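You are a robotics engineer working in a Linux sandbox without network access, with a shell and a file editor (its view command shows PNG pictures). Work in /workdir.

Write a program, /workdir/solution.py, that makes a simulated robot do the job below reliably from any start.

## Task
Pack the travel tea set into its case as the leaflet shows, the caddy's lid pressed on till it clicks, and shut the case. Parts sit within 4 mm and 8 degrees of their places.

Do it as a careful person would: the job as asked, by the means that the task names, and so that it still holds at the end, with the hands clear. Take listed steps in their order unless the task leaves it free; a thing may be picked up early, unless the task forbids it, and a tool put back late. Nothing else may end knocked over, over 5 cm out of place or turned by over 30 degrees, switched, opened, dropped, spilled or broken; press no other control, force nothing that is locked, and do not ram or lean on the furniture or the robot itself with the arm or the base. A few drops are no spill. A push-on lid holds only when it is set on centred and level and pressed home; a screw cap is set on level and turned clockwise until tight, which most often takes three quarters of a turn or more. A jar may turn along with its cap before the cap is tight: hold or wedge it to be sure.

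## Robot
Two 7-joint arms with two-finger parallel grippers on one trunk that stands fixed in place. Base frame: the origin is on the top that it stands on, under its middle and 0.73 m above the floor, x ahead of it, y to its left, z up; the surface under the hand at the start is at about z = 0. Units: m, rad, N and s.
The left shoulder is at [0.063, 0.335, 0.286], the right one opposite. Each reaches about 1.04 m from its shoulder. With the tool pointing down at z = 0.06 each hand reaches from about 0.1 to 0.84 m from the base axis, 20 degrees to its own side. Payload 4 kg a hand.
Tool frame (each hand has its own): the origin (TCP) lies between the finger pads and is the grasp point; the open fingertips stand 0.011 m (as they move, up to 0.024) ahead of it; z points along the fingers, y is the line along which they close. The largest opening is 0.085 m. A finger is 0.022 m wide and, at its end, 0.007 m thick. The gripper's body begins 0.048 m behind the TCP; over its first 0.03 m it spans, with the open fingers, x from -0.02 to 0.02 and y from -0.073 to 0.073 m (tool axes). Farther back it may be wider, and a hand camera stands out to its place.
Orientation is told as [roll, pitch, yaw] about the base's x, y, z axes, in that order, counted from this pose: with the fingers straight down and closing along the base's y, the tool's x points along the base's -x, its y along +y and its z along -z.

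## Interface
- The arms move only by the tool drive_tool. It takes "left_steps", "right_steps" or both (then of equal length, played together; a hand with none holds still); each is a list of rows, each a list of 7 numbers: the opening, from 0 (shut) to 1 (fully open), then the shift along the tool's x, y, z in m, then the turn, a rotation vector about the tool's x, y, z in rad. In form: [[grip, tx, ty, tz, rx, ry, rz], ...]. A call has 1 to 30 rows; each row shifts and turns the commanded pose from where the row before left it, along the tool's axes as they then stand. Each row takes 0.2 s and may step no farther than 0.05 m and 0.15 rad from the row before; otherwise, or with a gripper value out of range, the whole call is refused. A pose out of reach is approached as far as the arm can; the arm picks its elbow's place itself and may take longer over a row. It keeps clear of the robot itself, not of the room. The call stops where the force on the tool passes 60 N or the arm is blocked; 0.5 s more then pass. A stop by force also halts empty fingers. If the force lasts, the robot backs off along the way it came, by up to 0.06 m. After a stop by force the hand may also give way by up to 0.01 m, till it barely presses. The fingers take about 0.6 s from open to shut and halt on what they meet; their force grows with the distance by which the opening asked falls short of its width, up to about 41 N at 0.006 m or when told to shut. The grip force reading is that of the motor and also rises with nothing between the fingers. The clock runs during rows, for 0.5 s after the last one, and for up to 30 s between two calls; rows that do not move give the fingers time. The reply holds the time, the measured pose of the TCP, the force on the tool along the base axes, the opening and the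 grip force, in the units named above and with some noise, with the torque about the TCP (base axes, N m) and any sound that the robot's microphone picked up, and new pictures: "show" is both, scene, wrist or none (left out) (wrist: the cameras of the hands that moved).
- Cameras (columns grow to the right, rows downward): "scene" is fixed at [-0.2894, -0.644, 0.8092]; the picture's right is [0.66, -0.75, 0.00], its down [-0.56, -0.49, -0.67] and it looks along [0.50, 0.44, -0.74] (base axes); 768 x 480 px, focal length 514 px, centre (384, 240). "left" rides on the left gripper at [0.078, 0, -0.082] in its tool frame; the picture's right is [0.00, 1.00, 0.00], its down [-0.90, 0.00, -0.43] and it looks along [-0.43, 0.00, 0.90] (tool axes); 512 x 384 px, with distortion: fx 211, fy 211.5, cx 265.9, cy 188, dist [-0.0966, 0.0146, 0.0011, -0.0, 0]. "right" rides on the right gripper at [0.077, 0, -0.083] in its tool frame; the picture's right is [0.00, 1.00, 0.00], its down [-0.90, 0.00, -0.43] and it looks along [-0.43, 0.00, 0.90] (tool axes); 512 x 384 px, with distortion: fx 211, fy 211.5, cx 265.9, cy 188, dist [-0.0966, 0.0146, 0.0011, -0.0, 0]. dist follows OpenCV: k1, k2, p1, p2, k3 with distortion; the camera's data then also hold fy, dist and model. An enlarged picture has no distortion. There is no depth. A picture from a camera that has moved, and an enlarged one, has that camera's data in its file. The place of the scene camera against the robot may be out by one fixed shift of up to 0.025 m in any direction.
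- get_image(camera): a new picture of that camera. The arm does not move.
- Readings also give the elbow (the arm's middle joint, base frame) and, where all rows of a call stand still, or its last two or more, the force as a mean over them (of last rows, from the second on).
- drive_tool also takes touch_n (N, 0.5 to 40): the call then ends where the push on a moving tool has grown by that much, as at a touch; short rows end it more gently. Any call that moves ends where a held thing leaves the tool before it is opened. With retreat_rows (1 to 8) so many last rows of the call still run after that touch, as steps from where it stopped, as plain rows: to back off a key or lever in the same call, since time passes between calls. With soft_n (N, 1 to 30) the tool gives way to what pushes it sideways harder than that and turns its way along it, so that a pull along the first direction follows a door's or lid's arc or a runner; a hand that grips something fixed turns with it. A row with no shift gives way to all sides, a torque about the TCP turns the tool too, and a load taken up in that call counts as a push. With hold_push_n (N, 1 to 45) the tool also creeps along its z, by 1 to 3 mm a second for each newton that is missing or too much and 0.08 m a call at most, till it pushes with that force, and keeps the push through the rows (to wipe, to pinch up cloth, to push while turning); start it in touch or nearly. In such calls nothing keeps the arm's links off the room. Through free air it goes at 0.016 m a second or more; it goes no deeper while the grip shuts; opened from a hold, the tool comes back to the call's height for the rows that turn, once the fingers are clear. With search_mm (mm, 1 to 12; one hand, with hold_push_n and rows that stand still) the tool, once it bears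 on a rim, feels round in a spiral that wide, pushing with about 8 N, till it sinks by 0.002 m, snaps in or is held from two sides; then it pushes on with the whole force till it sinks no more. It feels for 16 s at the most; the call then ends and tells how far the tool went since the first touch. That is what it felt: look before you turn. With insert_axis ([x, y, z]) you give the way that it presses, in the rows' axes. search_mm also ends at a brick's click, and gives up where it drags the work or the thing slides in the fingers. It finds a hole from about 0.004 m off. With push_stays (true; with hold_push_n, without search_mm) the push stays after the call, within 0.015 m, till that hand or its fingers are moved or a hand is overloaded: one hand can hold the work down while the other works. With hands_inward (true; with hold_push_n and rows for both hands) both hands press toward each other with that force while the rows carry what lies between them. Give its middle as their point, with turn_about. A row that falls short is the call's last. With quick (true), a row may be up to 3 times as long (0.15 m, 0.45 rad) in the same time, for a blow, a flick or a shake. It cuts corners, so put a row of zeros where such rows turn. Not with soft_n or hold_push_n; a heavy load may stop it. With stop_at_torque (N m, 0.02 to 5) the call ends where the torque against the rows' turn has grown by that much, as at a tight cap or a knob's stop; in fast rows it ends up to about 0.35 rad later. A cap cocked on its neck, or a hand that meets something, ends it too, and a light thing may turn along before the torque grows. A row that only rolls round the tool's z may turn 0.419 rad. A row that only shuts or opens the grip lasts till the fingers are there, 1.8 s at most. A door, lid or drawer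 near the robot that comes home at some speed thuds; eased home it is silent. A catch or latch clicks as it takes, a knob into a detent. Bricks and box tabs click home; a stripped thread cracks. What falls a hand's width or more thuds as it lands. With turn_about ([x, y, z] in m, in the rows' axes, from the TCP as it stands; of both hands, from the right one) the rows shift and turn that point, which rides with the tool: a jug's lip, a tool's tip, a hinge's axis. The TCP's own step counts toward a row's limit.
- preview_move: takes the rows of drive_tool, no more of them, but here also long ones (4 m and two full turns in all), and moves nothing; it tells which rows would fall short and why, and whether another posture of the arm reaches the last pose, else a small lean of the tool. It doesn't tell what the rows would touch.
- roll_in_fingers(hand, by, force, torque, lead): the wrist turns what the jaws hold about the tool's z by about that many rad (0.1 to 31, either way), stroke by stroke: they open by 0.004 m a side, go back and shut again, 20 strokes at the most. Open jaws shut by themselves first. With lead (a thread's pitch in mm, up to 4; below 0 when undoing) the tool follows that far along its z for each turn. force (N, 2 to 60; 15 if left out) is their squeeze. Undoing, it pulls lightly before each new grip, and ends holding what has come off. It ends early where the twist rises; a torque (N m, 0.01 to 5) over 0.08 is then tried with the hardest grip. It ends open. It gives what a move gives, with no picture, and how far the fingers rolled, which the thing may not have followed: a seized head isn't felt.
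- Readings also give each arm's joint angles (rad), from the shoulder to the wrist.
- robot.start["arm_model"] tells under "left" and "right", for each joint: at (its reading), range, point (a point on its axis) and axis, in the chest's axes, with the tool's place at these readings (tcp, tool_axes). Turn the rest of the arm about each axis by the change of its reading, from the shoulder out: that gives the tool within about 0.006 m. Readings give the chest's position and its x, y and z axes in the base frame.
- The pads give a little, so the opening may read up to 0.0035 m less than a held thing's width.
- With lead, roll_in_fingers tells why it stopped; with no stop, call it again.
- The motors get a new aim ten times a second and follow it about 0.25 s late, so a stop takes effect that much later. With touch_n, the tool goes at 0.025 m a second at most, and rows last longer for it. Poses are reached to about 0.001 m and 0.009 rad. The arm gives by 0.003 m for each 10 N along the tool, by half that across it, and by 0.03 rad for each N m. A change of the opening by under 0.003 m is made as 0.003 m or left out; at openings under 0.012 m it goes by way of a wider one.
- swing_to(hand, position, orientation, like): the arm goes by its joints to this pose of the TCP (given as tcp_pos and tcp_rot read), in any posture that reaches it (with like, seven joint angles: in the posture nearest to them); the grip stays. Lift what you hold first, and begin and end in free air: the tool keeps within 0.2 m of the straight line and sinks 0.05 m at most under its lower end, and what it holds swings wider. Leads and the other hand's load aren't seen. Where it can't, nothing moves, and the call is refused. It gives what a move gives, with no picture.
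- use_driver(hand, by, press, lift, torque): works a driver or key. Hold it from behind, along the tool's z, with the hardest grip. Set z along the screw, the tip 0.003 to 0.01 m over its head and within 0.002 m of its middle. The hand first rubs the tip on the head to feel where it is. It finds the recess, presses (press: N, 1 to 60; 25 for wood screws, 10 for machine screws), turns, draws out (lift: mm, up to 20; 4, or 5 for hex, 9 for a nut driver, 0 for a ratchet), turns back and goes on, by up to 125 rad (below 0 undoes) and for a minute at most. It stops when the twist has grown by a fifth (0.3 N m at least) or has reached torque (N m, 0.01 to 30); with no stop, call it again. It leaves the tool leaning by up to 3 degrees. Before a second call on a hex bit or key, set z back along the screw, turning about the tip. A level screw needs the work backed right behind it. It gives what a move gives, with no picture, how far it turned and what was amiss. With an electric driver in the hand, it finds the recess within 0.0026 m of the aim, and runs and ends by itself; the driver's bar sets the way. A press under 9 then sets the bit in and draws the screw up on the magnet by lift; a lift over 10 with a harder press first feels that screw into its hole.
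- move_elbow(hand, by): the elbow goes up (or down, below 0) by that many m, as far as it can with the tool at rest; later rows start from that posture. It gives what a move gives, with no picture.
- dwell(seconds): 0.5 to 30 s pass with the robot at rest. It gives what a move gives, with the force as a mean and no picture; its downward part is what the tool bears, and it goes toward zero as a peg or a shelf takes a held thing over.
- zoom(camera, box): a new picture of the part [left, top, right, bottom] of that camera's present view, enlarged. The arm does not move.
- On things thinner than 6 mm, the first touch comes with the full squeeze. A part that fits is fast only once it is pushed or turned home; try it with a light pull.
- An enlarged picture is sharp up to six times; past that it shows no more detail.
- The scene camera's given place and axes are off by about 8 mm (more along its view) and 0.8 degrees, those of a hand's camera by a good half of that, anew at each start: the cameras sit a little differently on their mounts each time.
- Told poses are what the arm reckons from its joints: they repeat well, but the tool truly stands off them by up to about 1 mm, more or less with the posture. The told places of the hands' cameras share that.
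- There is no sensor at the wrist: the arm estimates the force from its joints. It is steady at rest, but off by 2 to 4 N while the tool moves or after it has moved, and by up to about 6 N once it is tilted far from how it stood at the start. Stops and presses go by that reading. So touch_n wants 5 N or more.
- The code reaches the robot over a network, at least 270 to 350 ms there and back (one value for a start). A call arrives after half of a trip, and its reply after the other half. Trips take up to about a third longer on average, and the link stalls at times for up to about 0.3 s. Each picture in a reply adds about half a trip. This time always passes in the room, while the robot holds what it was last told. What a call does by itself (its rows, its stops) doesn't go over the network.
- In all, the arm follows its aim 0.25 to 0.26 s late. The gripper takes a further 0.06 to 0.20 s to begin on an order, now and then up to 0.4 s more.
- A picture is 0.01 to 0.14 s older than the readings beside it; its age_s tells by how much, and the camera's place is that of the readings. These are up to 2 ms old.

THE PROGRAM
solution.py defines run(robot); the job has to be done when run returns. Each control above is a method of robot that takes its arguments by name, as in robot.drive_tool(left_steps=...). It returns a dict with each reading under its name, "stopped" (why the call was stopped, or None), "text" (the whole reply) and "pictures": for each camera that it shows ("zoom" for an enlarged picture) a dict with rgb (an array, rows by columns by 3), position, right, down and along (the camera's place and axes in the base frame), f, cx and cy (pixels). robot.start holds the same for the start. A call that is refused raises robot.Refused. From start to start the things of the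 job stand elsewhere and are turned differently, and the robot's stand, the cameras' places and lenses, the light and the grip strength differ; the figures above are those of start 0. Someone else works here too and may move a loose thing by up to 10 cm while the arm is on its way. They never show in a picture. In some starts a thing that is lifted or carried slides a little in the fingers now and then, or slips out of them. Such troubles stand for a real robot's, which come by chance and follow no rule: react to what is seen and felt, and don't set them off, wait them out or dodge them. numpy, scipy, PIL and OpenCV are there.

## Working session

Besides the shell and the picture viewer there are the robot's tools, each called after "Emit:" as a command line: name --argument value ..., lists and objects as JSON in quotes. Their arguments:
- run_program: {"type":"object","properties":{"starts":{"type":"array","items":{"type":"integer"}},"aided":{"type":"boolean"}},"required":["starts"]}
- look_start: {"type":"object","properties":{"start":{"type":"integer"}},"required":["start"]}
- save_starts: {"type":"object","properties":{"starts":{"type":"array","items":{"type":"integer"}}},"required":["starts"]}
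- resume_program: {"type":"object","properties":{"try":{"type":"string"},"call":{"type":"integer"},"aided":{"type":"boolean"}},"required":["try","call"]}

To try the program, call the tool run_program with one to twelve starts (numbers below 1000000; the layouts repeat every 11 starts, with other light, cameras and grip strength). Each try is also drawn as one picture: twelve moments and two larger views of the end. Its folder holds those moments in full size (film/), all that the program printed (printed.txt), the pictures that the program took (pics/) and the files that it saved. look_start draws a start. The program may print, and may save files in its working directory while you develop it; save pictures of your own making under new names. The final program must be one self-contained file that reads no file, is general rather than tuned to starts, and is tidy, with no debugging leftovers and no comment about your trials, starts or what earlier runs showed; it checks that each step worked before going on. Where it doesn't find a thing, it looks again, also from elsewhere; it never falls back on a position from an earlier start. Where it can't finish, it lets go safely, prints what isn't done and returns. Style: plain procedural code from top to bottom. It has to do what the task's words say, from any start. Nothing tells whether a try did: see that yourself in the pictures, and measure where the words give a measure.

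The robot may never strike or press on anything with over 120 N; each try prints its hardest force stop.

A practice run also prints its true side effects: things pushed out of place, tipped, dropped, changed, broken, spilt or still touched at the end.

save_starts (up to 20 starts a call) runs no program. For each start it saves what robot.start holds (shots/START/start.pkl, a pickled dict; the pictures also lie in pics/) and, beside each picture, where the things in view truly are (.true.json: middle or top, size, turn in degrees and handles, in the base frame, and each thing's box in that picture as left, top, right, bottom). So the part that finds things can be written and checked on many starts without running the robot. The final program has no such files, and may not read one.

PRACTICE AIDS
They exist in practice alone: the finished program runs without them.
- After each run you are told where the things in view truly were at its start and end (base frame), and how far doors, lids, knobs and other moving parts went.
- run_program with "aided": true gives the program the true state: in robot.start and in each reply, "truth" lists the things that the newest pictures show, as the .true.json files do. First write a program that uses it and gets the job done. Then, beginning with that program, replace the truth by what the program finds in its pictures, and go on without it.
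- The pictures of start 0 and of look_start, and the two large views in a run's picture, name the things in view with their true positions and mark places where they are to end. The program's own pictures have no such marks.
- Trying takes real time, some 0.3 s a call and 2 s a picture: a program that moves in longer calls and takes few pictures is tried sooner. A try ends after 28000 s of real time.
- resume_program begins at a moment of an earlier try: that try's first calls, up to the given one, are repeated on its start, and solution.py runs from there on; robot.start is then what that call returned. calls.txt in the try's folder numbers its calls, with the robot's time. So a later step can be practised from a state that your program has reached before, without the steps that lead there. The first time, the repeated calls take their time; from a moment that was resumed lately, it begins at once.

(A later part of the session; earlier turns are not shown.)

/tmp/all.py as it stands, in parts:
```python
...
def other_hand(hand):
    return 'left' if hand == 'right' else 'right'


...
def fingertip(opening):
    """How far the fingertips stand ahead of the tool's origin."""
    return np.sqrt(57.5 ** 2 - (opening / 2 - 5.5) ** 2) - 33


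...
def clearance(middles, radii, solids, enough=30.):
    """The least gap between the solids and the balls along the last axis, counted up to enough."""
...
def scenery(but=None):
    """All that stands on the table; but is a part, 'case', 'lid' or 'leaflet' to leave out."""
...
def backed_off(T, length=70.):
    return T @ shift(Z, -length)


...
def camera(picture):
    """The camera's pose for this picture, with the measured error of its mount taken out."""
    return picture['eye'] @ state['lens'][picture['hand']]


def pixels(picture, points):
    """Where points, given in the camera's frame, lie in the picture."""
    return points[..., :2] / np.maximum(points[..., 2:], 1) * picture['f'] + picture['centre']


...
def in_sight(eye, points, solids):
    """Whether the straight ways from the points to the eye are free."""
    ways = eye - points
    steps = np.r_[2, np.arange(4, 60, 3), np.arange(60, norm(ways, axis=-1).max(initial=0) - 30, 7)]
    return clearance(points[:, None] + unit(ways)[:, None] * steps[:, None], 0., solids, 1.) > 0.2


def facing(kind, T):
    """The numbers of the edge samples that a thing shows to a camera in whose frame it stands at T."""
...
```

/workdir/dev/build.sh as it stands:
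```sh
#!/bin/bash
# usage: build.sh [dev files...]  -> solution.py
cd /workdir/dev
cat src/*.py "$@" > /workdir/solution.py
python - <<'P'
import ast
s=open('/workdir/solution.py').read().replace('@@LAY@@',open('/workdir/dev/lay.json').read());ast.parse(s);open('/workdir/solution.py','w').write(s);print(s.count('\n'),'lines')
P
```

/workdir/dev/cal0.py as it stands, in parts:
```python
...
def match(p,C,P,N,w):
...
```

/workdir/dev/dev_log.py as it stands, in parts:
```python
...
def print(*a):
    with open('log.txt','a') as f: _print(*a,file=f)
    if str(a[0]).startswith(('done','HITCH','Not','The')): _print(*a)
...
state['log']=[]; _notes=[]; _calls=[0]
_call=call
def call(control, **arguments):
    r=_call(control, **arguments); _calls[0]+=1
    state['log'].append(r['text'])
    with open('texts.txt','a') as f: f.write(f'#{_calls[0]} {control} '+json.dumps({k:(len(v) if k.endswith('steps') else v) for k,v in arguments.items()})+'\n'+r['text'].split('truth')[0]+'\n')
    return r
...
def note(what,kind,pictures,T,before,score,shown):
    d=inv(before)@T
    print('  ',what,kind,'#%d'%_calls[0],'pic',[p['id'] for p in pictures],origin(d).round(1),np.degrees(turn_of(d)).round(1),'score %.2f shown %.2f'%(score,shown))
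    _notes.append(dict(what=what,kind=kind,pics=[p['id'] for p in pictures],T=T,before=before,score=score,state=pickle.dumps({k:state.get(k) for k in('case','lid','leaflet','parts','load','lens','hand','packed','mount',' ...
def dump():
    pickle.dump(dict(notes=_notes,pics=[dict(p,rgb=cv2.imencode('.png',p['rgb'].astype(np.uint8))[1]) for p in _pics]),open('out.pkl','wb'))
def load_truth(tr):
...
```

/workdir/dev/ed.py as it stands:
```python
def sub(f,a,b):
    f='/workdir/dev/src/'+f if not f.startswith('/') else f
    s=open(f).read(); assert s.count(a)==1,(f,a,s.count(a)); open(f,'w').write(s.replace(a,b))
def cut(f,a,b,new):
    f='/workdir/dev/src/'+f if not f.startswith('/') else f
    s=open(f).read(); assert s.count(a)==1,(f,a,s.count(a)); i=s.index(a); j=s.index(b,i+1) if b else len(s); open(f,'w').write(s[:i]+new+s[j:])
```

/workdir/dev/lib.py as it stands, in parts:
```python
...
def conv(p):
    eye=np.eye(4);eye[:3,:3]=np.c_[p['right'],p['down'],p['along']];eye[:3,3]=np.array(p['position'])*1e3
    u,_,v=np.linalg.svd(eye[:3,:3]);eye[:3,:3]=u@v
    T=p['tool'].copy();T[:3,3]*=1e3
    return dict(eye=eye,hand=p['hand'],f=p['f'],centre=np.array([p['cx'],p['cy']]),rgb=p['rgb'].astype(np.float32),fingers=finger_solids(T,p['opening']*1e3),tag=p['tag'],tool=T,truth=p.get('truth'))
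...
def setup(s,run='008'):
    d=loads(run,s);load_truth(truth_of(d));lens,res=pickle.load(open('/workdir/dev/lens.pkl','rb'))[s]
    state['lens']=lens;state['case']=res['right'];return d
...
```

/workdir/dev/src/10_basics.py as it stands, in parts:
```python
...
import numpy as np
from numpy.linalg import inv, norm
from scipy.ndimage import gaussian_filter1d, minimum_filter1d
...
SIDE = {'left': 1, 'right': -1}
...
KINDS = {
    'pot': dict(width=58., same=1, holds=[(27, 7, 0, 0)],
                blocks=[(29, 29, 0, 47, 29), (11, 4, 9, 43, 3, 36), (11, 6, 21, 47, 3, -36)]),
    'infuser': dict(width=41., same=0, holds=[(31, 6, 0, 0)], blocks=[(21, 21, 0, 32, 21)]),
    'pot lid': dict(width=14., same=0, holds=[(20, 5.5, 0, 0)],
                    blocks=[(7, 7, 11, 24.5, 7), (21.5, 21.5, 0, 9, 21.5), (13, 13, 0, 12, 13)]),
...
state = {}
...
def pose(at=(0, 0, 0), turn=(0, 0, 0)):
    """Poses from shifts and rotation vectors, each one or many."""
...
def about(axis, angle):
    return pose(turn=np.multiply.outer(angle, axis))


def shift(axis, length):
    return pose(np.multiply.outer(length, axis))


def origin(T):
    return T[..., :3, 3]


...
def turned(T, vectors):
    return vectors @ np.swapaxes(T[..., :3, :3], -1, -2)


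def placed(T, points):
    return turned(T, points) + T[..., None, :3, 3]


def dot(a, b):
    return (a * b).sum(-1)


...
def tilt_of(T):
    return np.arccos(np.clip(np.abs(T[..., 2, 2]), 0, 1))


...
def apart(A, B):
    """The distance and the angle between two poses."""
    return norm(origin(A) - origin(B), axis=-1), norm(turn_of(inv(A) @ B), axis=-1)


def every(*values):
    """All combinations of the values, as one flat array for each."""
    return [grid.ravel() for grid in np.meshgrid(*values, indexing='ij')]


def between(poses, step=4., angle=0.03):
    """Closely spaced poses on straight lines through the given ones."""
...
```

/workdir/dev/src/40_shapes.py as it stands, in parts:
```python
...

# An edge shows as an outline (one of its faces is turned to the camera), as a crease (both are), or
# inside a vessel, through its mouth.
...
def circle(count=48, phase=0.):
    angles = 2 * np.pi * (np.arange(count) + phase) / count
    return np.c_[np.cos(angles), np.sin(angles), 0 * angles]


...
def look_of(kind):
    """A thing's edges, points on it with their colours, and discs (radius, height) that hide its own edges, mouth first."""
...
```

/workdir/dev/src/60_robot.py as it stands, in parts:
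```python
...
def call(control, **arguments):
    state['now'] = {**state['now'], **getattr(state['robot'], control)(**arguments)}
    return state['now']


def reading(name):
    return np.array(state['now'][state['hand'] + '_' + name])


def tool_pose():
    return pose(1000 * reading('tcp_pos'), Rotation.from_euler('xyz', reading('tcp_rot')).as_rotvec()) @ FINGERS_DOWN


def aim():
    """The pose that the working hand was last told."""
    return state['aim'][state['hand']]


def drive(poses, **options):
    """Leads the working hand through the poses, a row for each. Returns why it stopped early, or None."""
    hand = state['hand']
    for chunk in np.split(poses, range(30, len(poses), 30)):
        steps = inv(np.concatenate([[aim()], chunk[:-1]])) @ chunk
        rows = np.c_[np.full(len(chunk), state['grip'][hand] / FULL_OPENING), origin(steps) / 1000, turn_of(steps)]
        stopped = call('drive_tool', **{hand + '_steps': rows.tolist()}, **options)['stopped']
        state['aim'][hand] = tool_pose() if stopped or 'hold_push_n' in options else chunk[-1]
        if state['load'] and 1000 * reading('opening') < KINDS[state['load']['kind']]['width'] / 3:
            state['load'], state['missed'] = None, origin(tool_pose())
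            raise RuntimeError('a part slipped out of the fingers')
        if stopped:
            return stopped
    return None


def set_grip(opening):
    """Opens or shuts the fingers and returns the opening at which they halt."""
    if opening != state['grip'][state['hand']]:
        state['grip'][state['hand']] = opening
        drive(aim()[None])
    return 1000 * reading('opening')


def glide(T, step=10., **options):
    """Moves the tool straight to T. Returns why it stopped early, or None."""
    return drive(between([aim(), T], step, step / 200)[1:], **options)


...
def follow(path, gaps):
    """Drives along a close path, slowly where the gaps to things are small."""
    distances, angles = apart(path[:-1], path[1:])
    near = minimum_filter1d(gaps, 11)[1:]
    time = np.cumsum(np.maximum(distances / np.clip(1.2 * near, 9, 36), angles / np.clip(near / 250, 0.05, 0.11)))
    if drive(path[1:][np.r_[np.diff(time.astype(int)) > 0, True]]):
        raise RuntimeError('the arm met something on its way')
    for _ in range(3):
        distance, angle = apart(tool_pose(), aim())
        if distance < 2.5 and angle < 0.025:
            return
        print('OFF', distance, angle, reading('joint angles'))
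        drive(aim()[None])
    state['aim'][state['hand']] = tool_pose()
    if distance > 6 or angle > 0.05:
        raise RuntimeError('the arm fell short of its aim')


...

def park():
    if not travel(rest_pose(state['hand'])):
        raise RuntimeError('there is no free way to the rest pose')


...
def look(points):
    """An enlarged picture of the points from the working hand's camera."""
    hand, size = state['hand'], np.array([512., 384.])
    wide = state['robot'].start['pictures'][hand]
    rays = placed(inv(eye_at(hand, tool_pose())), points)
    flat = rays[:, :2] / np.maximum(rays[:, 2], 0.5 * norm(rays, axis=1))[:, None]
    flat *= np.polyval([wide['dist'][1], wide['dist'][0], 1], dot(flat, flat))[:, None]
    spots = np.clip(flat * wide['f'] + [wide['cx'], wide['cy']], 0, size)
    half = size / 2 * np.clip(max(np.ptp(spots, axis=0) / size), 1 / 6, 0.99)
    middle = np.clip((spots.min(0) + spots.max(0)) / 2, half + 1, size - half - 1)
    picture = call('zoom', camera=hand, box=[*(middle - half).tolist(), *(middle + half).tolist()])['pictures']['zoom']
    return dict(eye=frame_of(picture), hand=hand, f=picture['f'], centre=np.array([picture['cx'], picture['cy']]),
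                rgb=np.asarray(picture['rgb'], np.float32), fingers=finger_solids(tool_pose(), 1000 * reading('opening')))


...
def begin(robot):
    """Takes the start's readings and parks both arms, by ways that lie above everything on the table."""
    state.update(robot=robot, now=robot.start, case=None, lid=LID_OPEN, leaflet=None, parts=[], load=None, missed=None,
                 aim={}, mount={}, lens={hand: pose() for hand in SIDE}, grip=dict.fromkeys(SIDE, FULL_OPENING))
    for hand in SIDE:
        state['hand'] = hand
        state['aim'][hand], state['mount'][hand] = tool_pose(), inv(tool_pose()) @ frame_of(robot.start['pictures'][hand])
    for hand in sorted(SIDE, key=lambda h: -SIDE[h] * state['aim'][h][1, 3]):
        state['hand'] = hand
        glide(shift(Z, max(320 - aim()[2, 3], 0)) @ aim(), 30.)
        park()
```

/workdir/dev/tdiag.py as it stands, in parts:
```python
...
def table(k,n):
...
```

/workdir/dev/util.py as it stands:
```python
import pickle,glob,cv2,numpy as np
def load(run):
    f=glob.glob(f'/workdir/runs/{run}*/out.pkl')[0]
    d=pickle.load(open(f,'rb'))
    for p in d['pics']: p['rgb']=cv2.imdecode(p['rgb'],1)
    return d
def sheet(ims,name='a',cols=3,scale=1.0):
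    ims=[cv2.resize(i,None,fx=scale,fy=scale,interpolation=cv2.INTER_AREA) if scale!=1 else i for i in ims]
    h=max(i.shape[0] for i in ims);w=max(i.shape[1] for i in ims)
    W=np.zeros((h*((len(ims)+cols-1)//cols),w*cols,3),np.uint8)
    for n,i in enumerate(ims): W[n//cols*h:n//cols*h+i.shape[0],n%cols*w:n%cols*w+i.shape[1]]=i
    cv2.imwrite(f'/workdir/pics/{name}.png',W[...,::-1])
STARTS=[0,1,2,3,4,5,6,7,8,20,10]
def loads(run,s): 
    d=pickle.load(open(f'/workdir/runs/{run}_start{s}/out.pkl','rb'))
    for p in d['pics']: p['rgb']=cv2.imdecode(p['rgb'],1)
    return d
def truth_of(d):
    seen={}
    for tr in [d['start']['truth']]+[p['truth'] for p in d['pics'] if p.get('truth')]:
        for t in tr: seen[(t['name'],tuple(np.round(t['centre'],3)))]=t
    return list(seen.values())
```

```bash
cd /workdir/runs; grep -v "^   case\|^   measure" 015_start0/log.txt; echo; grep -v "^   case\|^   measure\|^   load\|^   host\|FETCH" 015_start3/log.txt; grep -h -i "click\|sound\|thud" 015_start*/texts.txt | sort | uniq -c
```

```text
layout 0 0.0
CAL left 5 [ 0.3  0.  -7.3 -2.1  7.1  4.1  0.6  0.9 -6.4] 0.7
CAL right 5 [-0.6  0.2 -0.   0.3  0.3  0.8 -1.2 -0.2 -3.2] 0.73
FETCH pot left 3.2 9
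   load pot #53 pic [11] [-0.5 -0.6 -0.4] [-0.5 -0.6 -0. ] score 0.90 shown 1.00
   bias [ 0.4 -0.7 -0.7] [0.1 0.2 0.2]
LOWER #60 pot drop 0.0 left -0.3 False [ 1.  -0.1 -0.3] [-3.3  1.4  0.9]
SEATED pot [ 0.6  0.7 -1.3] [-0.5 -0.9  0.3]
FETCH infuser right 5.1 0
   load infuser #80 pic [16] [ 0.7 -0.1  0.1] [ 0.1 -0.1 -0.4] score 0.90 shown 0.98
   host pot #81 pic [16] [ 0.6 -0.3  0. ] [ 0.   0.1 -0.2] score 0.78 shown 0.35
   bias [0.3 1.3 0.7] [-0.1  0.   0.1]
LOWER #87 infuser drop 7.0 left 0.9 False [-0.5  0.   7.9] [0.  0.4 2.5]
SEATED infuser [-0.6 -0.9 -0.4] [-0.6 -0.2  0. ]
FETCH pot lid right 1.0 0
   load pot lid #102 pic [21] [0.3 0.8 0.7] [ 0.7 -0.1  0.1] score 0.87 shown 0.67
   host infuser #103 pic [21] [ 0.4 -0.4 -0. ] [0. 0. 0.] score 0.82 shown 0.29
   bias [-0.   1.   0.4] [-0.4 -0.1  0.3]
LOWER #109 pot lid drop 0.0 left 0.8 False [0.1 0.  0.8] [-0.8  0.7  1.4]
SEATED pot lid [ 0.4 -1.1  0. ] [ 0.   0.4 -0.4]
FETCH pitcher right 12.6 8
ASIDE 4.5 [ 400. -420.    0.]
   load pitcher #125 pic [26] [ 1.  -0.1 -0.3] [0.3 0.  0.2] score 0.66 shown 0.99
FETCH pitcher right 2.7 24
   load pitcher #142 pic [28] [-1.8  0.6  0.1] [ 0.1  0.2 -0.8] score 0.72 shown 0.99
   bias [-0.7  1.5  0.4] [-0.3  0.1 -0.1]
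LOWER #149 pitcher drop 0.0 left 1.0 False [0.4 0.1 1. ] [-0.9 -0.6  0.6]
SEATED pitcher [ 0.7  0.1 -0.6] [-0.4  0.1  0.5]
FETCH caddy right 5.6 32
   load caddy #165 pic [33] [-0.6 -0.5  0. ] [ 0.   0.3 -1. ] score 0.82 shown 0.97
   bias [-0.7  1.4 -0.8] [-0.3 -0.1 -0.4]
LOWER #172 caddy drop 0.0 left 0.5 False [0.3 0.5 0.5] [-2.5 -0.4  2.1]
SEATED caddy [-0.3  0.5 -1.1] [ 0.  -0.3 -0. ]
FETCH caddy lid right 4.4 16
   load caddy lid #188 pic [38] [-0.3  0.5 -0.2] [-0.1 -0.1  0.6] score 0.85 shown 0.99
   host caddy #189 pic [38] [ 0.2 -1.5  0. ] [ 0.1  0.1 -0. ] score 0.84 shown 0.52
   bias [-0.7  1.1  0.1] [-0.1  0.2  0.1]
LOWER #195 caddy lid drop 0.0 left 1.4 False [0.  0.2 1.4] [-1.  -0.9  4. ]
PRESS [0.2 0.  1.1] [-0.9 -1.6  8.2] []
PRESS [0.4 0.1 0.9] [-1.1 -1.5 14.9] []
PRESS [0.9 0.1 0.4] [-1.6 -1.7 17.8] []
PRESS [ 0.9  0.3 -0.8] [-1.5 -1.6 20.5] []
PRESS [ 1.2  0.1 -1.8] [-1.6 -0.3 23. ] []
PRESS [ 1.7  0.  -3.8] [-1.7  0.6 24.5] []
PRESS [ 1.3 -0.4 -5. ] [-1.3  0.2 24.9] []
PRESS [ 1.4 -0.5 -7.2] [-1.5 -1.3 25.4] []
PRESS [ 1.5 -0.7 -7.6] [-1.1 -0.9 30.2] []
PRESS [ 1.3 -0.7 -8.3] [-0.9  0.  33.3] []
PRESS [ 1.5 -0.6 -8.9] [-0.7  0.4 37.5] []
PRESS [  1.6  -0.8 -15.7] [-1.8 -0.3 21.6] []
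SEATED caddy lid [-0.3  0.6 -0.1] [ 0.7 -1.7 -0.1]
OFF 2.9098450403068057 0.0033378859017771305 [-0.23  0.08  0.7   1.71 -0.05  1.42 -0.02]
OFF 2.890625379311434 0.0031070994714505053 [-0.23  0.08  0.7   1.71 -0.05  1.42 -0.02]
OFF 2.918207282533052 0.0031070994714505053 [-0.23  0.08  0.7   1.71 -0.05  1.42 -0.02]
FETCH cup left 2.3 8
   load cup #240 pic [43] [-0.   0.3  1. ] [ 0.   0.1 -0.3] score 0.86 shown 1.00
   bias [-0.4 -0.8 -1.2] [ 0.  -0.2 -0.3]
LOWER #247 cup drop 0.0 left 0.7 False [-0.7 -0.2  0.7] [-0.7 -1.9  1.2]
SEATED cup [ 0.2  0.2 -1. ] [0.2 0.1 0.6]
FETCH cup left 2.8 24
   load cup #263 pic [48] [-0.3  0.4  0. ] [ 0.2  0.2 -1.1] score 0.78 shown 0.98
   bias [-0.1 -0.2  0.2] [ 0.2  0.2 -0. ]
LOWER #270 cup drop 0.0 left 0.6 False [ 0.  -0.8  0.6] [-0.7  0.7  2.6]
SEATED cup [-0.  -0.4  0.8] [0.2 0.2 0.5]
OFF 3.2724486260142798 0.0036281515734168475 [-0.02  0.29  1.33  1.48 -0.28  1.59  0.34]
OFF 3.2724486260142798 0.0036281515734168475 [-0.02  0.29  1.33  1.48 -0.28  1.59  0.34]
OFF 3.361386620117143 0.005016077211854882 [-0.02  0.29  1.33  1.48 -0.28  1.59  0.34]
FETCH cup right 2.7 16
   load cup #291 pic [53] [-0.1  0.4  0.2] [ 0.1 -0.   0.1] score 0.81 shown 1.00
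   host cup #292 pic [53] [ 0.4 -0.2  0. ] [0.  0.1 0. ] score 0.86 shown 0.34
   bias [-1.3  0.6  1. ] [-0.4 -0.1 -0.2]
LOWER #298 cup drop 0.0 left 0.8 False [-0.2  0.5  0.8] [ 0.1 -0.4  2.4]
SEATED cup [-0.6 -0.1  0. ] [ 0.  -0.3 -0.4]
FETCH cup right 2.8 24
   load cup #313 pic [58] [ 0.4 -0.7  0.4] [-0.5  0.1 -0.7] score 0.76 shown 0.99
   host cup #314 pic [58] [ 0.9  0.4 -0. ] [-0.1  0.   0. ] score 0.88 shown 0.36
   bias [-1.2  0.2  1.3] [-0.  -0.1 -0.2]
LOWER #320 cup drop 0.0 left 2.3 False [-0.2 -0.1  2.3] [ 0.7 -2.   7.9]
SEATED cup [ 0.4 -0.7  0.2] [-0.2  0.   0.1]
FETCH scoop right 9.6 47
   load scoop #338 pic [63] [-0.7  1.1 -0.7] [ 1.4 -0.2  0.6] score 0.74 shown 0.96
   bias [-0.7  0.2 -1.8] [ 0.1 -0.3 -0.2]
LOWER #345 scoop drop 0.0 left 1.8 False [ 0.4 -0.3  1.8] [-1.6 -2.   5.3]
SEATED scoop [ 0.6 -1.1  1.2] [ 0.7  3.5 -0.3]
done 11 t 649.4 calls 352 pics 67

layout 3 0.0
CAL left 5 [ 0.5 -0.2 -4.2 -2.3  5.1 -6.7  6.2 -2.2 -1.3] 0.69
CAL right 5 [ 0.1  0.8 -2.7  0.5 -1.   1.2 -4.6 -5.9  0.4] 0.73
   bias [-0.3  0.4  0.3] [-0.1 -0.1  0. ]
LOWER #53 pot drop 0.0 left 0.4 False [-0.4  0.   0.4] [ 0.9 -0.3 -0.7]
SEATED pot [ 0.   0.3 -0.4] [-0.1  0.2 -0.1]
   bias [ 0.7 -0.3  0.7] [ 0.2 -0.1 -0. ]
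LOWER #79 infuser drop 7.0 left 0.6 False [-0.7  0.2  7.6] [-0.3 -0.6  2.1]
SEATED infuser [-0.6 -0.6  0.5] [ 0.2 -0.2 -0.1]
   bias [-0.2 -0.4  0.3] [-0.2  0.  -0.1]
LOWER #102 pot lid drop 0.0 left 0.6 False [ 0.5 -0.   0.6] [-0.1  0.4  1.5]
SEATED pot lid [-1.3  1.2 -0.2] [-0.2 -0.2  0.2]
   bias [ 0.3  0.7 -0.1] [ 0.1 -0.1  0. ]
LOWER #127 pitcher drop 0.0 left 0.3 False [0.  0.8 0.3] [-0.3  1.5 -1. ]
SEATED pitcher [-0.   0.3 -0.4] [-0.2 -0.1  1.7]
   bias [0.5 0.7 0.2] [ 0.1 -0.1  0. ]
LOWER #150 caddy drop 0.0 left 0.0 False [0.4 0.1 0. ] [ 1.9  2.5 -0.5]
SEATED caddy [-0.4  0.2 -1.1] [-0.4 -0.  -0.1]
OFF 2.5655252960741635 0.00776643522514771 [-1.5   0.57  0.58  2.32 -0.91  0.99  0.07]
   bias [0.2 0.8 1.2] [0.3 0.1 0.3]
LOWER #174 caddy lid drop 0.0 left 1.0 False [-0.4  0.2  1. ] [1.1 1.5 0.1]
PRESS [ 0.2 -0.2  0.4] [1.  1.7 4.9] []
PRESS [ 0.5 -0.3  0.3] [0.6 1.8 8.5] []
PRESS [ 1.  -0.2 -0.9] [ 0.4  1.5 11.8] []
PRESS [ 0.8  0.2 -2.3] [ 0.9  0.6 12.7] []
PRESS [ 0.8 -0.5 -4.4] [ 1.1  1.5 12.1] []
PRESS [ 1.1 -0.4 -6.5] [ 0.   0.2 13.7] []
PRESS [ 1.  -0.3 -8.4] [ 0.8  2.  13.2] []
PRESS [  1.1  -0.4 -10.2] [ 1.7  0.3 13.1] []
PRESS [  1.2  -0.5 -10.8] [ 0.2  0.7 17.5] []
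PRESS [  1.   -0.7 -13.8] [ 1.2  1.3 12.6] []
PRESS [  1.   -0.8 -14.3] [ 1.8  0.4 17.3] []
PRESS [  1.3  -0.6 -17.4] [ 0.9  0.1 12.2] []
SEATED caddy lid [-0.7  0.4  0.7] [ 1.6 -0.6 -0.2]
OFF 2.6729663188226978 0.006715493203614082 [ 0.68  0.39 -0.22  2.11 -0.1   0.78 -0.81]
OFF 2.6729663188226978 0.006715493203614082 [ 0.68  0.39 -0.22  2.11 -0.1   0.78 -0.81]
OFF 2.6729663188226978 0.006715493203614082 [ 0.68  0.39 -0.22  2.11 -0.1   0.78 -0.81]
   bias [ 0.  -0.3  1. ] [ 0.1 -0.1 -0.2]
LOWER #225 cup drop 0.0 left 0.4 False [ 0.2 -0.3  0.4] [0.6 0.8 1.8]
SEATED cup [-0.2 -0.3 -1.1] [ 0.3  0.1 -0.3]
   bias [-0.2 -0.7  0. ] [-0.   0.1  0.2]
LOWER #251 cup drop 0.0 left 0.7 False [0.5 0.  0.7] [ 0.5 -1.3  1. ]
SEATED cup [ 0.4  0.5 -0.9] [-0.2  0.1  0.1]
OFF 2.6850429786809653 0.006476345175060291 [-0.33  0.19  0.86  1.47 -0.15  1.55  0.18]
   bias [ 0.1 -0.6  1.4] [-0.   0.1  0.1]
LOWER #278 cup drop 0.0 left 1.9 False [-0.3 -0.   1.9] [2.1 2.8 3.5]
SEATED cup [ 0.   0.2 -0.5] [-0.1  0.2 -0.7]
   bias [0.4 0.  1.2] [-0.4  0.1 -0.4]
LOWER #300 cup drop 0.0 left 0.2 False [0.3 0.7 0.2] [1.  1.1 1.7]
SEATED cup [ 0.   0.2 -0.2] [ 0.1 -0.2  0. ]
   bias [ 0.2 -0.6  1.5] [-0.2  0.2 -0. ]
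LOWER #324 scoop drop 3.0 left 0.7 False [ 0.  -0.7  3.7] [ 1.9 -0.2  0. ]
SEATED scoop [-1.3  0.1  0.1] [ 1.3  1.1 -0.2]
done 11 t 607.0 calls 331 pics 65
```

```bash
cd /workdir/dev; python - <<'E'
from ed import *
sub('60_robot.py',"wide = state['robot'].start['pictures'][hand]\n","wide = state['wide'][hand]\n")
sub('60_robot.py',"aim={}, mount={}, lens=","wide=robot.start['pictures'], aim={}, mount={}, lens=")
sub('/workdir/dev/dev_log.py',"""    r=_call(control, **arguments); _calls[0]+=1
""","""    _snaps[_calls[0]]=snapshot()
    r=_call(control, **arguments); _calls[0]+=1
""")
sub('/workdir/dev/dev_log.py',"""_call=call
""","""_call=call; _snaps={}
def snapshot():
    s={k:v for k,v in state.items() if k not in('robot','now','log','wide','plain')}
    s['wide']={h:{k:v for k,v in p.items() if k!='rgb'} for h,p in state['wide'].items()}
    return pickle.dumps(s)
def restore(robot,blob,n):
    import base64
    state.update(pickle.loads(base64.b64decode(blob)),robot=robot,now=robot.start); _calls[0]=n
""")
sub('/workdir/dev/dev_log.py',"dict(notes=_notes,","dict(notes=_notes,snaps=_snaps,")
sub('/workdir/dev/dev_log.py',"r['text'].split('truth')[0]","'\\n'.join(t for t in r['text'].split('\\n') if not t.startswith(('truth','chest',other_hand(state['hand'])+'_')))")
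sub('/workdir/dev/dev_log.py',"state=pickle.dumps({k:state.get(k) for k in('case','lid','leaflet','parts','load','lens','hand','packed','mount','aim','grip')})","state=snapshot()")
E
cat > dev_x2.py <<'E'
def run(robot):
    state.update(robot=robot,now=robot.start,hand='right',load=None,aim={},grip={'right':0},wide={})
    state['aim']['right']=T=tool_pose()
    def rep(tag): print(tag,(origin(tool_pose())-origin(T)).round(1),reading('wrist_force'),[k for k in state['now'] if not k.startswith(('left','right','chest'))],[t for t in state['now']['text'].split('\n') if not t.startswith(('left_','right_','chest','truth','time'))][:5], [t['centre'] for t in (state['now'].get('truth') or []) if t['name']=='caddy lid'])
    top=origin(T)+turned(T,np.array([[0,0,fingertip(44.4)-8]]))[0]+4*Z
    print(np.degrees(tilt_of(T)),top)
    set_grip(53);glide(backed_off(T,40));set_grip(0);call('get_image',camera='right');rep('shut')
    P=pose(top-turned(T,np.array([[0,0,fingertip(0)]]))[0]-origin(T))@T
    glide(shift(Z,10)@P);glide(shift(Z,-5)@P,2,touch_n=6);rep('touch')
    for k in range(10):
        glide(shift(Z,-1.5)@aim(),1);rep('press')
        if reading('wrist_force')[2]>45: break
    glide(shift(Z,40)@P);call('get_image',camera='right');rep('up')
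E
./build.sh dev_log.py dev_x2.py; sed -n 172,178p ../runs/015_start3/calls.txt | cut -c1-200
```

```text
1326 lines
172 337.8 s drive_tool
173 338.9 s drive_tool
174 340.9 s drive_tool
175 342.5 s drive_tool
176 343.9 s dwell
177 345.5 s drive_tool
178 347.0 s dwell
```

Emit:
resume_program --try "015_start3" --call 174 --aided true

```text
start 3: the program ran to its end; ended at 366 s after 18 calls; force stops 0; side effects: none; picture: runs/016_start3/film.png
truly, at the start (base frame, m): travel tea case middle [0.263, -0.236, 0.015], turned -88.0 degrees; little clay pot middle [0.169, 0.093, 0.032], turned -175.0 degrees; infuser basket middle [0.363, 0.227, 0.02], turned -169.0 degrees; clay pot lid middle [0.281, -0.037, 0.012], turned 166.0 degrees; glass tea pitcher middle [0.195, -0.41, 0.039], turned 88.0 degrees; small tea caddy middle [0.394, -0.531, 0.036], turned -101.0 degrees; small clay cup middle [0.257, 0.213, 0.024], turned 152.0 degrees; small clay cup middle [0.375, -0.037, 0.016], turned -157.0 degrees; small clay cup middle [0.195, -0.489, 0.024], turned 138.0 degrees; small clay cup middle [0.28, -0.469, 0.024], turned -56.0 degrees; bamboo tea scoop middle [0.287, -0.614, 0.014], turned 96.0 degrees; caddy lid middle [0.155, -0.578, 0.014], turned 126.0 degrees; tea set leaflet middle [0.551, 0.041, 0.133], turned -87.0 degrees; travel tea case lid middle [0.398, -0.232, 0.093], turned to 108.0 degrees (shut 0.0, open 108.0); second tea set board middle [0.283, -0.5, 0.004], turned -90.0 degrees; first tea set board middle [0.283, 0.11, 0.004], turned -90.0 degrees
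truly, at the end (base frame, m): travel tea case middle [0.263, -0.236, 0.015], turned -88.0 degrees; little clay pot middle [0.287, -0.164, 0.032], turned -88.0 degrees; infuser basket middle [0.288, -0.164, 0.041], turned 61.0 degrees; clay pot lid middle [0.288, -0.164, 0.062], turned -178.0 degrees; glass tea pitcher middle [0.292, -0.261, 0.039], turned -87.0 degrees; small tea caddy middle [0.293, -0.328, 0.036], turned -88.0 degrees; small clay cup middle [0.257, 0.213, 0.024], turned 152.0 degrees; small clay cup middle [0.375, -0.037, 0.016], turned -157.0 degrees; small clay cup middle [0.195, -0.489, 0.024], turned 138.0 degrees; small clay cup middle [0.28, -0.469, 0.024], turned -57.0 degrees; bamboo tea scoop middle [0.287, -0.614, 0.014], turned 96.0 degrees; caddy lid middle [0.293, -0.328, 0.06], turned -114.0 degrees; travel tea case lid middle [0.398, -0.232, 0.093], turned to 108.0 degrees (shut 0.0, open 108.0); second tea set board middle [0.283, -0.5, 0.004], turned -90.0 degrees; tea set leaflet middle [0.551, 0.041, 0.133], turned -87.0 degrees
truly, parts that move: travel tea case lid turns from 0 (shut) to 108 (open) degrees: 108 at the start, 108 to 108 on the way, 108 at the end
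```

```bash
cd /workdir/runs; cat 016*/log.txt | cut -c1-420
```

```text
15.98802234921031 [ 292.32 -327.02   68.62]
shut [ 8.3 -7.2 38.3] [1.  2.3 0.6] ['stopped', 'text', 'time_s', 'truth', 'pictures', 'arm_model', 'taken'] ['taken'] [[0.294, -0.328, 0.061]]
touch [ 2.5 -1.9 17.3] [1.8 1.  1.7] ['stopped', 'text', 'time_s', 'truth', 'pictures', 'arm_model', 'taken', 'stopped in row 6 (right hand)'] ["right joints allow a turn about the tool's z of: [4.014, -5.411]", "stopped in row 6 (right hand): the force on the tool changed by as much as was asked; the commanded pose now lies on the row's line, as far along as the tool got"] [[0.294, -0.328, 0.061]]
press [ 2.8 -1.9 17.2] [1.4 1.1 3.8] ['stopped', 'text', 'time_s', 'truth', 'pictures', 'arm_model', 'taken', 'stopped in row 6 (right hand)'] ["right joints allow a turn about the tool's z of: [4.014, -5.411]"] [[0.294, -0.328, 0.061]]
press [ 3.3 -1.9 16.9] [0.5 0.9 9.7] ['stopped', 'text', 'time_s', 'truth', 'pictures', 'arm_model', 'taken', 'stopped in row 6 (right hand)'] ["right joints allow a turn about the tool's z of: [4.014, -5.411]"] [[0.294, -0.328, 0.061]]
press [ 3.5 -1.7 16.7] [ 0.7  0.3 12.7] ['stopped', 'text', 'time_s', 'truth', 'pictures', 'arm_model', 'taken', 'stopped in row 6 (right hand)'] ["right joints allow a turn about the tool's z of: [4.014, -5.411]"] [[0.294, -0.328, 0.061]]
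press [ 3.6 -2.2 16.3] [ 1.4  0.5 13.7] ['stopped', 'text', 'time_s', 'truth', 'pictures', 'arm_model', 'taken', 'stopped in row 6 (right hand)'] ["right joints allow a turn about the tool's z of: [4.014, -5.411]"] [[0.294, -0.328, 0.061]]
press [ 3.9 -2.4 16.1] [ 0.9  1.3 18.6] ['stopped', 'text', 'time_s', 'truth', 'pictures', 'arm_model', 'taken', 'stopped in row 6 (right hand)'] ["right joints allow a turn about the tool's z of: [4.014, -5.411]"] [[0.295, -0.328, 0.061]]
press [ 3.9 -2.1 15.8] [ 0.2  0.7 21.7] ['stopped', 'text', 'time_s', 'truth', 'pictures', 'arm_model', 'taken', 'stopped in row 6 (right hand)'] ["right joints allow a turn about the tool's z of: [4.014, -5.411]"] [[0.295, -0.328, 0.061]]
press [ 3.4 -2.2 15.3] [-1.2  1.9 23.5] ['stopped', 'text', 'time_s', 'truth', 'pictures', 'arm_model', 'taken', 'stopped in row 6 (right hand)', 'heard'] ["right joints allow a turn about the tool's z of: [4.014, -5.411]", 'heard: snap'] [[0.295, -0.328, 0.06]]
press [ 3.8 -2.5 15.1] [-2.4  0.4 26.4] ['stopped', 'text', 'time_s', 'truth', 'pictures', 'arm_model', 'taken', 'stopped in row 6 (right hand)', 'heard'] ["right joints allow a turn about the tool's z of: [4.014, -5.411]"] [[0.295, -0.328, 0.06]]
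press [ 3.8 -2.8 15. ] [-1.3  1.4 32.6] ['stopped', 'text', 'time_s', 'truth', 'pictures', 'arm_model', 'taken', 'stopped in row 6 (right hand)', 'heard'] ["right joints allow a turn about the tool's z of: [4.014, -5.411]"] [[0.295, -0.329, 0.06]]
press [ 3.8 -2.7 15. ] [-1.1  0.7 35.1] ['stopped', 'text', 'time_s', 'truth', 'pictures', 'arm_model', 'taken', 'stopped in row 6 (right hand)', 'heard'] ["right joints allow a turn about the tool's z of: [4.014, -5.411]"] [[0.295, -0.329, 0.06]]
up [ 1.5 -2.1 54.1] [ 0.2  1.7 -0.3] ['stopped', 'text', 'time_s', 'truth', 'pictures', 'arm_model', 'taken', 'stopped in row 6 (right hand)', 'heard'] ['taken'] [[0.293, -0.328, 0.06]]
```

```bash
cd /workdir/runs; grep -h -B25 "heard" 015_start*/texts.txt | grep "^#\|heard" | grep -B1 heard; cat 01[2-5]*/texts.txt | grep -v "^left_\|^right_\|^chest\|^time\|^#\|joints allow\|times; it" | sed 's/[0-9.]\+/N/g' | sort | uniq -c | sort -rn | cut -c1-400 | head -20; grep -n "^   case\|^   measure" 015_start[59]/log.txt | tail -12
```

```text
#208 drive_tool {"right_steps": 3}
heard: snap
     16 right hand out of reach, approached as far as the arm can: row N
     13 left hand out of reach, approached as far as the arm can: row N
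      2 stopped in row N (left hand): the force on the tool changed by as much as was asked; the commanded pose now lies on the row's line, as far along as the tool got
      1 heard: snap
015_start5/log.txt:5:   measure pot #35 pic [10] [ 0.1  0.6 -0.5] [ 0.4  0.  -0.7] score 0.85 shown 1.00
015_start5/log.txt:7:   case case #43 pic [11, 12] [-0.9  0.1  1.1] [ 0.2  0.1 -0. ] score 0.76 shown 0.47
015_start5/log.txt:10:   case case #54 pic [13, 14] [-0.2  0.1  0.1] [-0.1  0.2 -0.1] score 0.71 shown 0.82
015_start5/log.txt:11:   measure pot #54 pic [13] [ 0.   0.4 -1.1] [-0.  -0.  -0.2] score 0.90 shown 0.87
015_start5/log.txt:14:   measure infuser #58 pic [15] [-0.6  0.2  0.2] [ 0.1 -0.  -0. ] score 0.89 shown 1.00
015_start9/log.txt:5:   measure pot #43 pic [10] [-6.6  2.1  1.6] [0.  1.1 1.9] score 0.13 shown 1.00
```

```bash
cd /workdir/runs; for r in 015_start0 015_start3 015_start5 015_start9; do python - $r <<'E'
import re,sys
t=open(sys.argv[1]+'/texts.txt').read().split('\n#')
for b in t:
    m=re.search(r'(left|right) hand out of reach.*',b)
    if m:
        h=m.group(1)
        print(sys.argv[1][-2:],b.split('\n')[0][:40],m.group(0)[-12:],*[re.search(h+'_'+k+r': (.*)',b).group(1) for k in('tcp_pos','tcp_rot','joint angles')])
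E
done
```

```text
t0 25 move_elbow {"hand": "right", "by": 0. m can: row 1 [0.1888, -0.1176, 0.1113] [0.288, -0.075, 2.997] [0.684, 0.468, -0.499, 2.145, 0.281, 0.902, -1.515]
t0 28 move_elbow {"hand": "right", "by": 0. m can: row 1 [0.1993, -0.087, 0.173] [-0.178, -0.447, -0.359] [1.492, 0.326, 0.035, 2.094, 0.426, 1.059, 1.011]
t0 35 move_elbow {"hand": "right", "by": 0. m can: row 1 [0.1606, -0.3897, 0.3913] [-0.045, 0.026, 3.025] [-0.058, -0.524, 0.234, 1.927, 0.068, 1.709, 0.155]
t0 262 move_elbow {"hand": "left", "by": 0. m can: row 1 [0.1734, -0.2087, 0.0901] [0.005, -0.424, -0.515] [1.489, 0.703, -0.115, 1.719, 0.777, 0.658, 1.475]
t0 329 move_elbow {"hand": "right", "by": 0 m can: row 1 [0.0657, -0.5996, 0.0812] [-0.346, -0.759, 1.435] [-1.637, 0.86, 0.318, 1.785, -0.417, 1.389, 0.37]
t3 45 move_elbow {"hand": "right", "by": 0. m can: row 1 [0.2883, -0.1633, 0.0832] [-0.006, -0.142, -1.547] [0.363, 0.473, -0.492, 2.248, 0.531, 0.649, 0.321]
t3 87 move_elbow {"hand": "left", "by": 0.3 m can: row 1 [0.2802, -0.037, 0.1085] [0.0, 0.0, 1.586] [0.864, 0.55, -0.234, 1.852, 0.176, 0.761, 0.361]
t5 34 move_elbow {"hand": "right", "by": 0. m can: row 1 [0.211, 0.0345, 0.1169] [0.001, -0.139, -1.239] [0.951, 0.567, -0.421, 1.845, 0.377, 0.927, 0.325]
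t9 27 move_elbow {"hand": "right", "by": 0. m can: row 1 [0.2659, 0.0001, 0.173] [-0.174, -0.45, -0.363] [1.278, 0.506, -0.084, 1.784, 0.494, 1.162, 1.112]
t9 39 move_elbow {"hand": "right", "by": 0. m can: row 1 [0.2572, -0.0324, 0.1117] [0.295, -0.075, 3.002] [1.34, 0.616, 0.471, 1.813, -0.208, 1.075, -0.908]
```

```bash
cd /workdir/dev; python - <<'E'
from ed import *
cut('60_robot.py',"        state['aim'][hand] = tool_pose() if stopped","        if state['load'] and","""        path = between([aim(), *chunk], 0.2, 0.002) if stopped else chunk[-1:]
        state['aim'][hand] = path[np.argmin(np.dot([1, 100], apart(path, tool_pose())))]
""")
sub('60_robot.py',"""        state['aim'][state['hand']] = tool_pose()


def park""","""

def park""")
sub('10_basics.py','from numpy.linalg import','from numpy.lib.stride_tricks import sliding_window_view\nfrom numpy.linalg import')
sub('40_shapes.py','''# An edge shows as an outline''','''# Colours as ranges of log(red / green) and log(green / blue), counted from those of the grey table.
COLOURS = {
    'grey': ((-0.07, 0.07), (-0.12, 0.12)), 'glass': ((-0.07, 0.16), (-0.08, 0.32)),
    'red': ((0.17, 0.7), (0, 0.27)), 'brown': ((0.14, 0.55), (0.05, 0.5)), 'green': ((-1.2, -0.12), (0, 0.6)),
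    'gold': ((0.1, 0.45), (0.68, 1.6)), 'yellow': ((0.1, 0.3), (0.52, 0.85)), 'blue': ((-0.4, -0.07), (-0.8, -0.17)),
    'wood': ((0.15, 0.32), (0.27, 0.58)),
}

# An edge shows as an outline''')
E
cat > src/55_detect.py <<'E'
# ---------------------------------------------------------------- finding things in pictures

def tints(rgb):
    return -np.diff(np.log(cv2.GaussianBlur(rgb, (0, 0), 1.5) + 8), axis=-1)


def colour_maps(picture):
    """For each colour, how well each pixel has it."""
    tint = tints(picture['rgb']) - state['white'][picture['hand']]
    ranges = np.array(list(COLOURS.values()), np.float32)[:, None, None]
    excess = np.maximum(np.maximum(ranges[..., 0] - tint, tint - ranges[..., 1]), 0)
    return np.exp(-dot(excess, excess) / 0.05 ** 2)


def edge_maps(picture):
    """For eight directions, how clearly a sharp edge runs across that direction at or next to each pixel."""
    logs = np.log(cv2.GaussianBlur(picture['rgb'], (0, 0), 0.7) + 12)
    down, right = np.gradient(logs, axis=(0, 1))
    change = np.array([0.58 * norm(right * np.cos(a) + down * np.sin(a), axis=-1) for a in np.arange(8) * np.pi / 8])
    maps = []
    for ridge in np.maximum(change - np.roll(change, 4, 0), 0).astype(np.float32):
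        sharp = np.maximum(ridge - cv2.GaussianBlur(ridge, (0, 0), 4), 0) ** 2
        maps.append(cv2.GaussianBlur(cv2.dilate(sharp / (sharp + 0.018 ** 2), np.ones((3, 3))), (0, 0), 0.7))
    return np.array(maps)


def spot_under(picture, spots, height):
    """Where the rays through these pixels meet a level plane."""
    flat = (spots - picture['centre']) / picture['f']
    eye = camera(picture)
    rays = turned(eye, np.concatenate([flat, np.ones(flat.shape[:-1] + (1,))], -1))
    return origin(eye) + rays * (height - eye[2, 3]) / np.minimum(rays[..., 2:], -0.1)


def coarsened(picture, grain):
    """The picture shrunk so that a pixel covers about that many mm of the table."""
    size = np.array(picture['rgb'].shape[1::-1])
    depth = placed(inv(camera(picture)), spot_under(picture, size[None] / 2, 30))[0, 2]
    factor = np.clip(np.round(128 * depth / picture['f'] / grain), 16, 128) / 128
    rgb = cv2.resize(picture['rgb'], None, fx=factor, fy=factor, interpolation=cv2.INTER_AREA)
    return dict(picture, rgb=rgb, f=picture['f'] * factor, centre=(picture['centre'] + 0.5) * factor - 0.5)


def middle_of(kind):
    return shift(Z, KINDS[kind]['blocks'][0][3] / 2 if kind in KINDS else 0)


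@lru_cache
def stances(kind, fallen):
    """The ways in which a thing may stand, upright ones first, as poses of its middle above the table."""
    if kind not in KINDS:
        return about(Z, np.radians(np.arange(0, 360, 3))) @ shift(Z, 0)
    if kind == 'scoop':
        rolls = [0, 15, -15] + [55, -55, 90, -90, 180] * fallen
        roll, yaw = np.radians(every(rolls, np.arange(0, 180, 6)))
        return shift(Z, 12) @ about(Z, yaw) @ about(X, roll)
    tilts = [(0, 1), (14, 8), (27, 12)] + [(45, 16), (68, 20), (90, 24), (107, 24), (135, 16), (180, 1)] * fallen
    turns = np.vstack([np.radians(tilt) * circle(count) for tilt, count in tilts])
    return shift(Z, 4) @ middle_of(kind) @ pose(turn=turns)


def template(kind, picture, T):
    """Map numbers and pixels of a thing's edges and colour marks, for T in the camera's frame."""
    edges, marks, _ = look_of(kind)
    edges = edges[facing(kind, T)]
    if kind == 'pot':
        edges = edges[norm(edges[:, 0, :2], axis=1) < 29.2]
    edges = edges[np.linspace(0, len(edges) - 1, 72 if kind in KINDS else 150).astype(int)]
    points = placed(T, edges[:, 0])
    across = np.cross(turned(T, edges[:, 1]), points)
    ways = np.round(np.arctan2(across[:, 1], across[:, 0]) * 8 / np.pi).astype(int) % 8
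    colours = np.array([8 + list(COLOURS).index(colour) for colour, _ in marks])
    spots = [np.round(pixels(picture, p)).astype(int) for p in (points, placed(T, np.array([p for _, p in marks])))]
    return (ways, spots[0]), (colours, spots[1])


def sweep(picture, kinds, grain, fallen=False):
    """(score, kind, pose) of the best match of each kind in each patch of the picture, best first."""
    picture, patch, pad = coarsened(picture, grain), 32, 160
    maps = np.pad(np.concatenate([edge_maps(picture), colour_maps(picture)]), ((0, 0), (pad, pad), (pad, pad)))
    windows = sliding_window_view(maps, (patch, patch), axis=(1, 2))
    to_camera, found = inv(camera(picture)), []

    def matches(channels, spots):
        columns, rows = np.clip(spots + pad - patch // 2, 0, np.array(windows.shape[2:0:-1]) - 1).T
        return windows[channels, rows, columns].mean(0)

    for centre in np.transpose(every(*[np.arange(patch // 2, n, patch) for n in picture['rgb'].shape[1::-1]])):
        for kind in kinds:
            best = (0, None, None)
            for k, stance in enumerate(stances(kind, fallen)):
                T = pose(spot_under(picture, centre, stance[2, 3]) * [1, 1, 0]) @ stance
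                edges, marks = template(kind, picture, to_camera @ T @ inv(middle_of(kind)))
                colour = matches(*marks)
                if colour.max() < 0.3 and k == 0 and kind in KINDS and kind != 'scoop':
                    break
                scores = matches(*edges) * (0.3 + 0.7 * colour) - 0.04 * tilt_of(T)
                if scores.max() > best[0]:
                    row, column = np.unravel_index(scores.argmax(), scores.shape)
                    T[:3, 3] = spot_under(picture, centre + [column, row] - patch // 2, stance[2, 3])
                    best = (scores.max(), kind, T @ inv(middle_of(kind)))
                if best[0] < 0.14 and k == 0 and kind in KINDS and kind != 'scoop':
                    break
            if best[0] > 0.2:
                found.append(best)
    return sorted(found, key=lambda match: -match[0])


E
cat > tsweep.py <<'E'
from lib import *
import sys
def white(ps):
    t=np.vstack([tints(p['rgb']).reshape(-1,2)[p['rgb'][...,1].ravel()>45] for p in ps]);return np.median(t[norm(t,axis=1)<0.3],0)
for s in [int(a) for a in sys.argv[1:]] or STARTS:
    d=setup(s);ps=[conv(p) for p in d['pics'] if p['tag']=='survey']
    state['white']={h:white([p for p in ps if p['hand']==h]) for h in SIDE}
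    t0=time.time();best={};false=[]
    for p in ps:
        for sc,k,T in sweep(p,list(KINDS),1.2):
            m=origin(T@middle_of(k))
            ds=[norm((origin(q['pose']@middle_of(q['kind']))-m)[:2]) for q in state['parts']];i=int(np.argmin(ds))
            if ds[i]<25:
                kk=(i,k==state['parts'][i]['kind'] and ds[i]<9);best[kk]=max(best.get(kk,(0,'')),(round(float(sc),2),k))
            else:
                sol=scenery();sol=sol[:-sum(len(KINDS[q['kind']]['blocks']) for q in state['parts'])]
                if in_sight(origin(camera(p)),m[None],sol+p['fingers'])[0] and clearance(m[None],0.,sol)>12: false.append((round(float(sc),2),k,m[:2].round().tolist()))
    print(s,'%.0fs'%(time.time()-t0),[(q['kind'],best.get((i,True),(0,))[0],*best.get((i,False),())) for i,q in enumerate(state['parts'])]);print('     false',len(false),sorted(false)[::-1][:4])
E
timeout 550 python tsweep.py 0 1
```

```text
0 35s [('pot', 0.91, 0.85, 'pot lid'), ('infuser', 0.88, 0.79, 'cup'), ('pot lid', 0.73, 0.44, 'pot'), ('pitcher', 0, 0.62, 'pitcher'), ('caddy', 0.91, 0.56, 'caddy'), ('cup', 0.93, 0.75, 'cup'), ('cup', 0.95, 0.71, 'infuser'), ('cup', 0.92, 0.79, 'pitcher'), ('cup', 0.95, 0.8, 'pitcher'), ('scoop', 0.86, 0.72, 'pot lid'), ('caddy lid', 0.94, 0.53, 'caddy lid')]
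     false 1039 [(0.79, 'pot lid', [237.0, -50.0]), (0.62, 'scoop', [305.0, -595.0]), (0.62, 'pitcher', [288.0, -57.0]), (0.6, 'scoop', [172.0, 7.0])]
1 29s [('pot', 0.82, 0.78, 'pot lid'), ('infuser', 0.79, 0.66, 'infuser'), ('pot lid', 0.89, 0.45, 'pot'), ('pitcher', 0, 0.59, 'pitcher'), ('caddy', 0.97, 0.59, 'caddy'), ('cup', 0.97, 0.77, 'infuser'), ('cup', 0.91, 0.81, 'infuser'), ('scoop', 0.87, 0.61, 'scoop'), ('caddy lid', 0.96, 0.33, 'caddy lid'), ('cup', 0.92, 0.72, 'cup'), ('cup', 0.78, 0.6, 'cup')]
     false 743 [(0.62, 'pitcher', [156.0, -319.0]), (0.61, 'scoop', [265.0, -444.0]), (0.59, 'cup', [147.0, -287.0]), (0.57, 'cup', [160.0, -319.0])]
```

```bash
cd /workdir/dev; python - <<'E'
from ed import *
sub('55_detect.py',"    return np.array(maps)\n","    return np.array(maps) - 0.8 * np.roll(maps, 4, 0)\n")
E
cat > t.py <<'E'
from lib import *
ims=[]
for s,i in ((0,3),(1,3),(5,2)):
    d=setup(s);p=[conv(p) for p in d['pics'] if p['tag']=='survey'][i]
    m=edge_maps(p)
    ims+=[(255*(p['rgb']/255)**0.7).astype(np.uint8),np.repeat((m.max(0).clip(0,1)*255).astype(np.uint8)[...,None],3,2)]
sheet(ims[::2]+ims[1::2],cols=3)
E
python t.py; timeout 550 python tsweep.py 0 1
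```

```text
0 27s [('pot', 0.8, 0.8, 'pot lid'), ('infuser', 0.77, 0.74, 'cup'), ('pot lid', 0.59, 0.37, 'pot'), ('pitcher', 0.5, 0.53, 'pitcher'), ('caddy', 0.88, 0.41, 'caddy'), ('cup', 0.8, 0.63, 'pitcher'), ('cup', 0.83, 0.6, 'pitcher'), ('cup', 0.87, 0.7, 'pitcher'), ('cup', 0.92, 0.76, 'pitcher'), ('scoop', 0.65, 0.49, 'scoop'), ('caddy lid', 0.85, 0.42, 'caddy lid')]
     false 630 [(0.71, 'pot lid', [237.0, -50.0]), (0.54, 'cup', [304.0, -38.0]), (0.52, 'pitcher', [288.0, -57.0]), (0.5, 'scoop', [170.0, 6.0])]
1 27s [('pot', 0.77, 0.75, 'pot lid'), ('infuser', 0.67, 0.57, 'cup'), ('pot lid', 0.85, 0.4, 'pot'), ('pitcher', 0, 0.55, 'pitcher'), ('caddy', 0.85, 0.45, 'pitcher'), ('cup', 0.85, 0.64, 'infuser'), ('cup', 0.73, 0.68, 'infuser'), ('scoop', 0.7, 0.45, 'scoop'), ('caddy lid', 0.92, 0.29, 'caddy lid'), ('cup', 0.77, 0.53, 'cup'), ('cup', 0.66, 0.44, 'infuser')]
     false 411 [(0.49, 'scoop', [265.0, -444.0]), (0.48, 'cup', [147.0, -287.0]), (0.47, 'pitcher', [156.0, -318.0]), (0.47, 'cup', [160.0, -319.0])]
```

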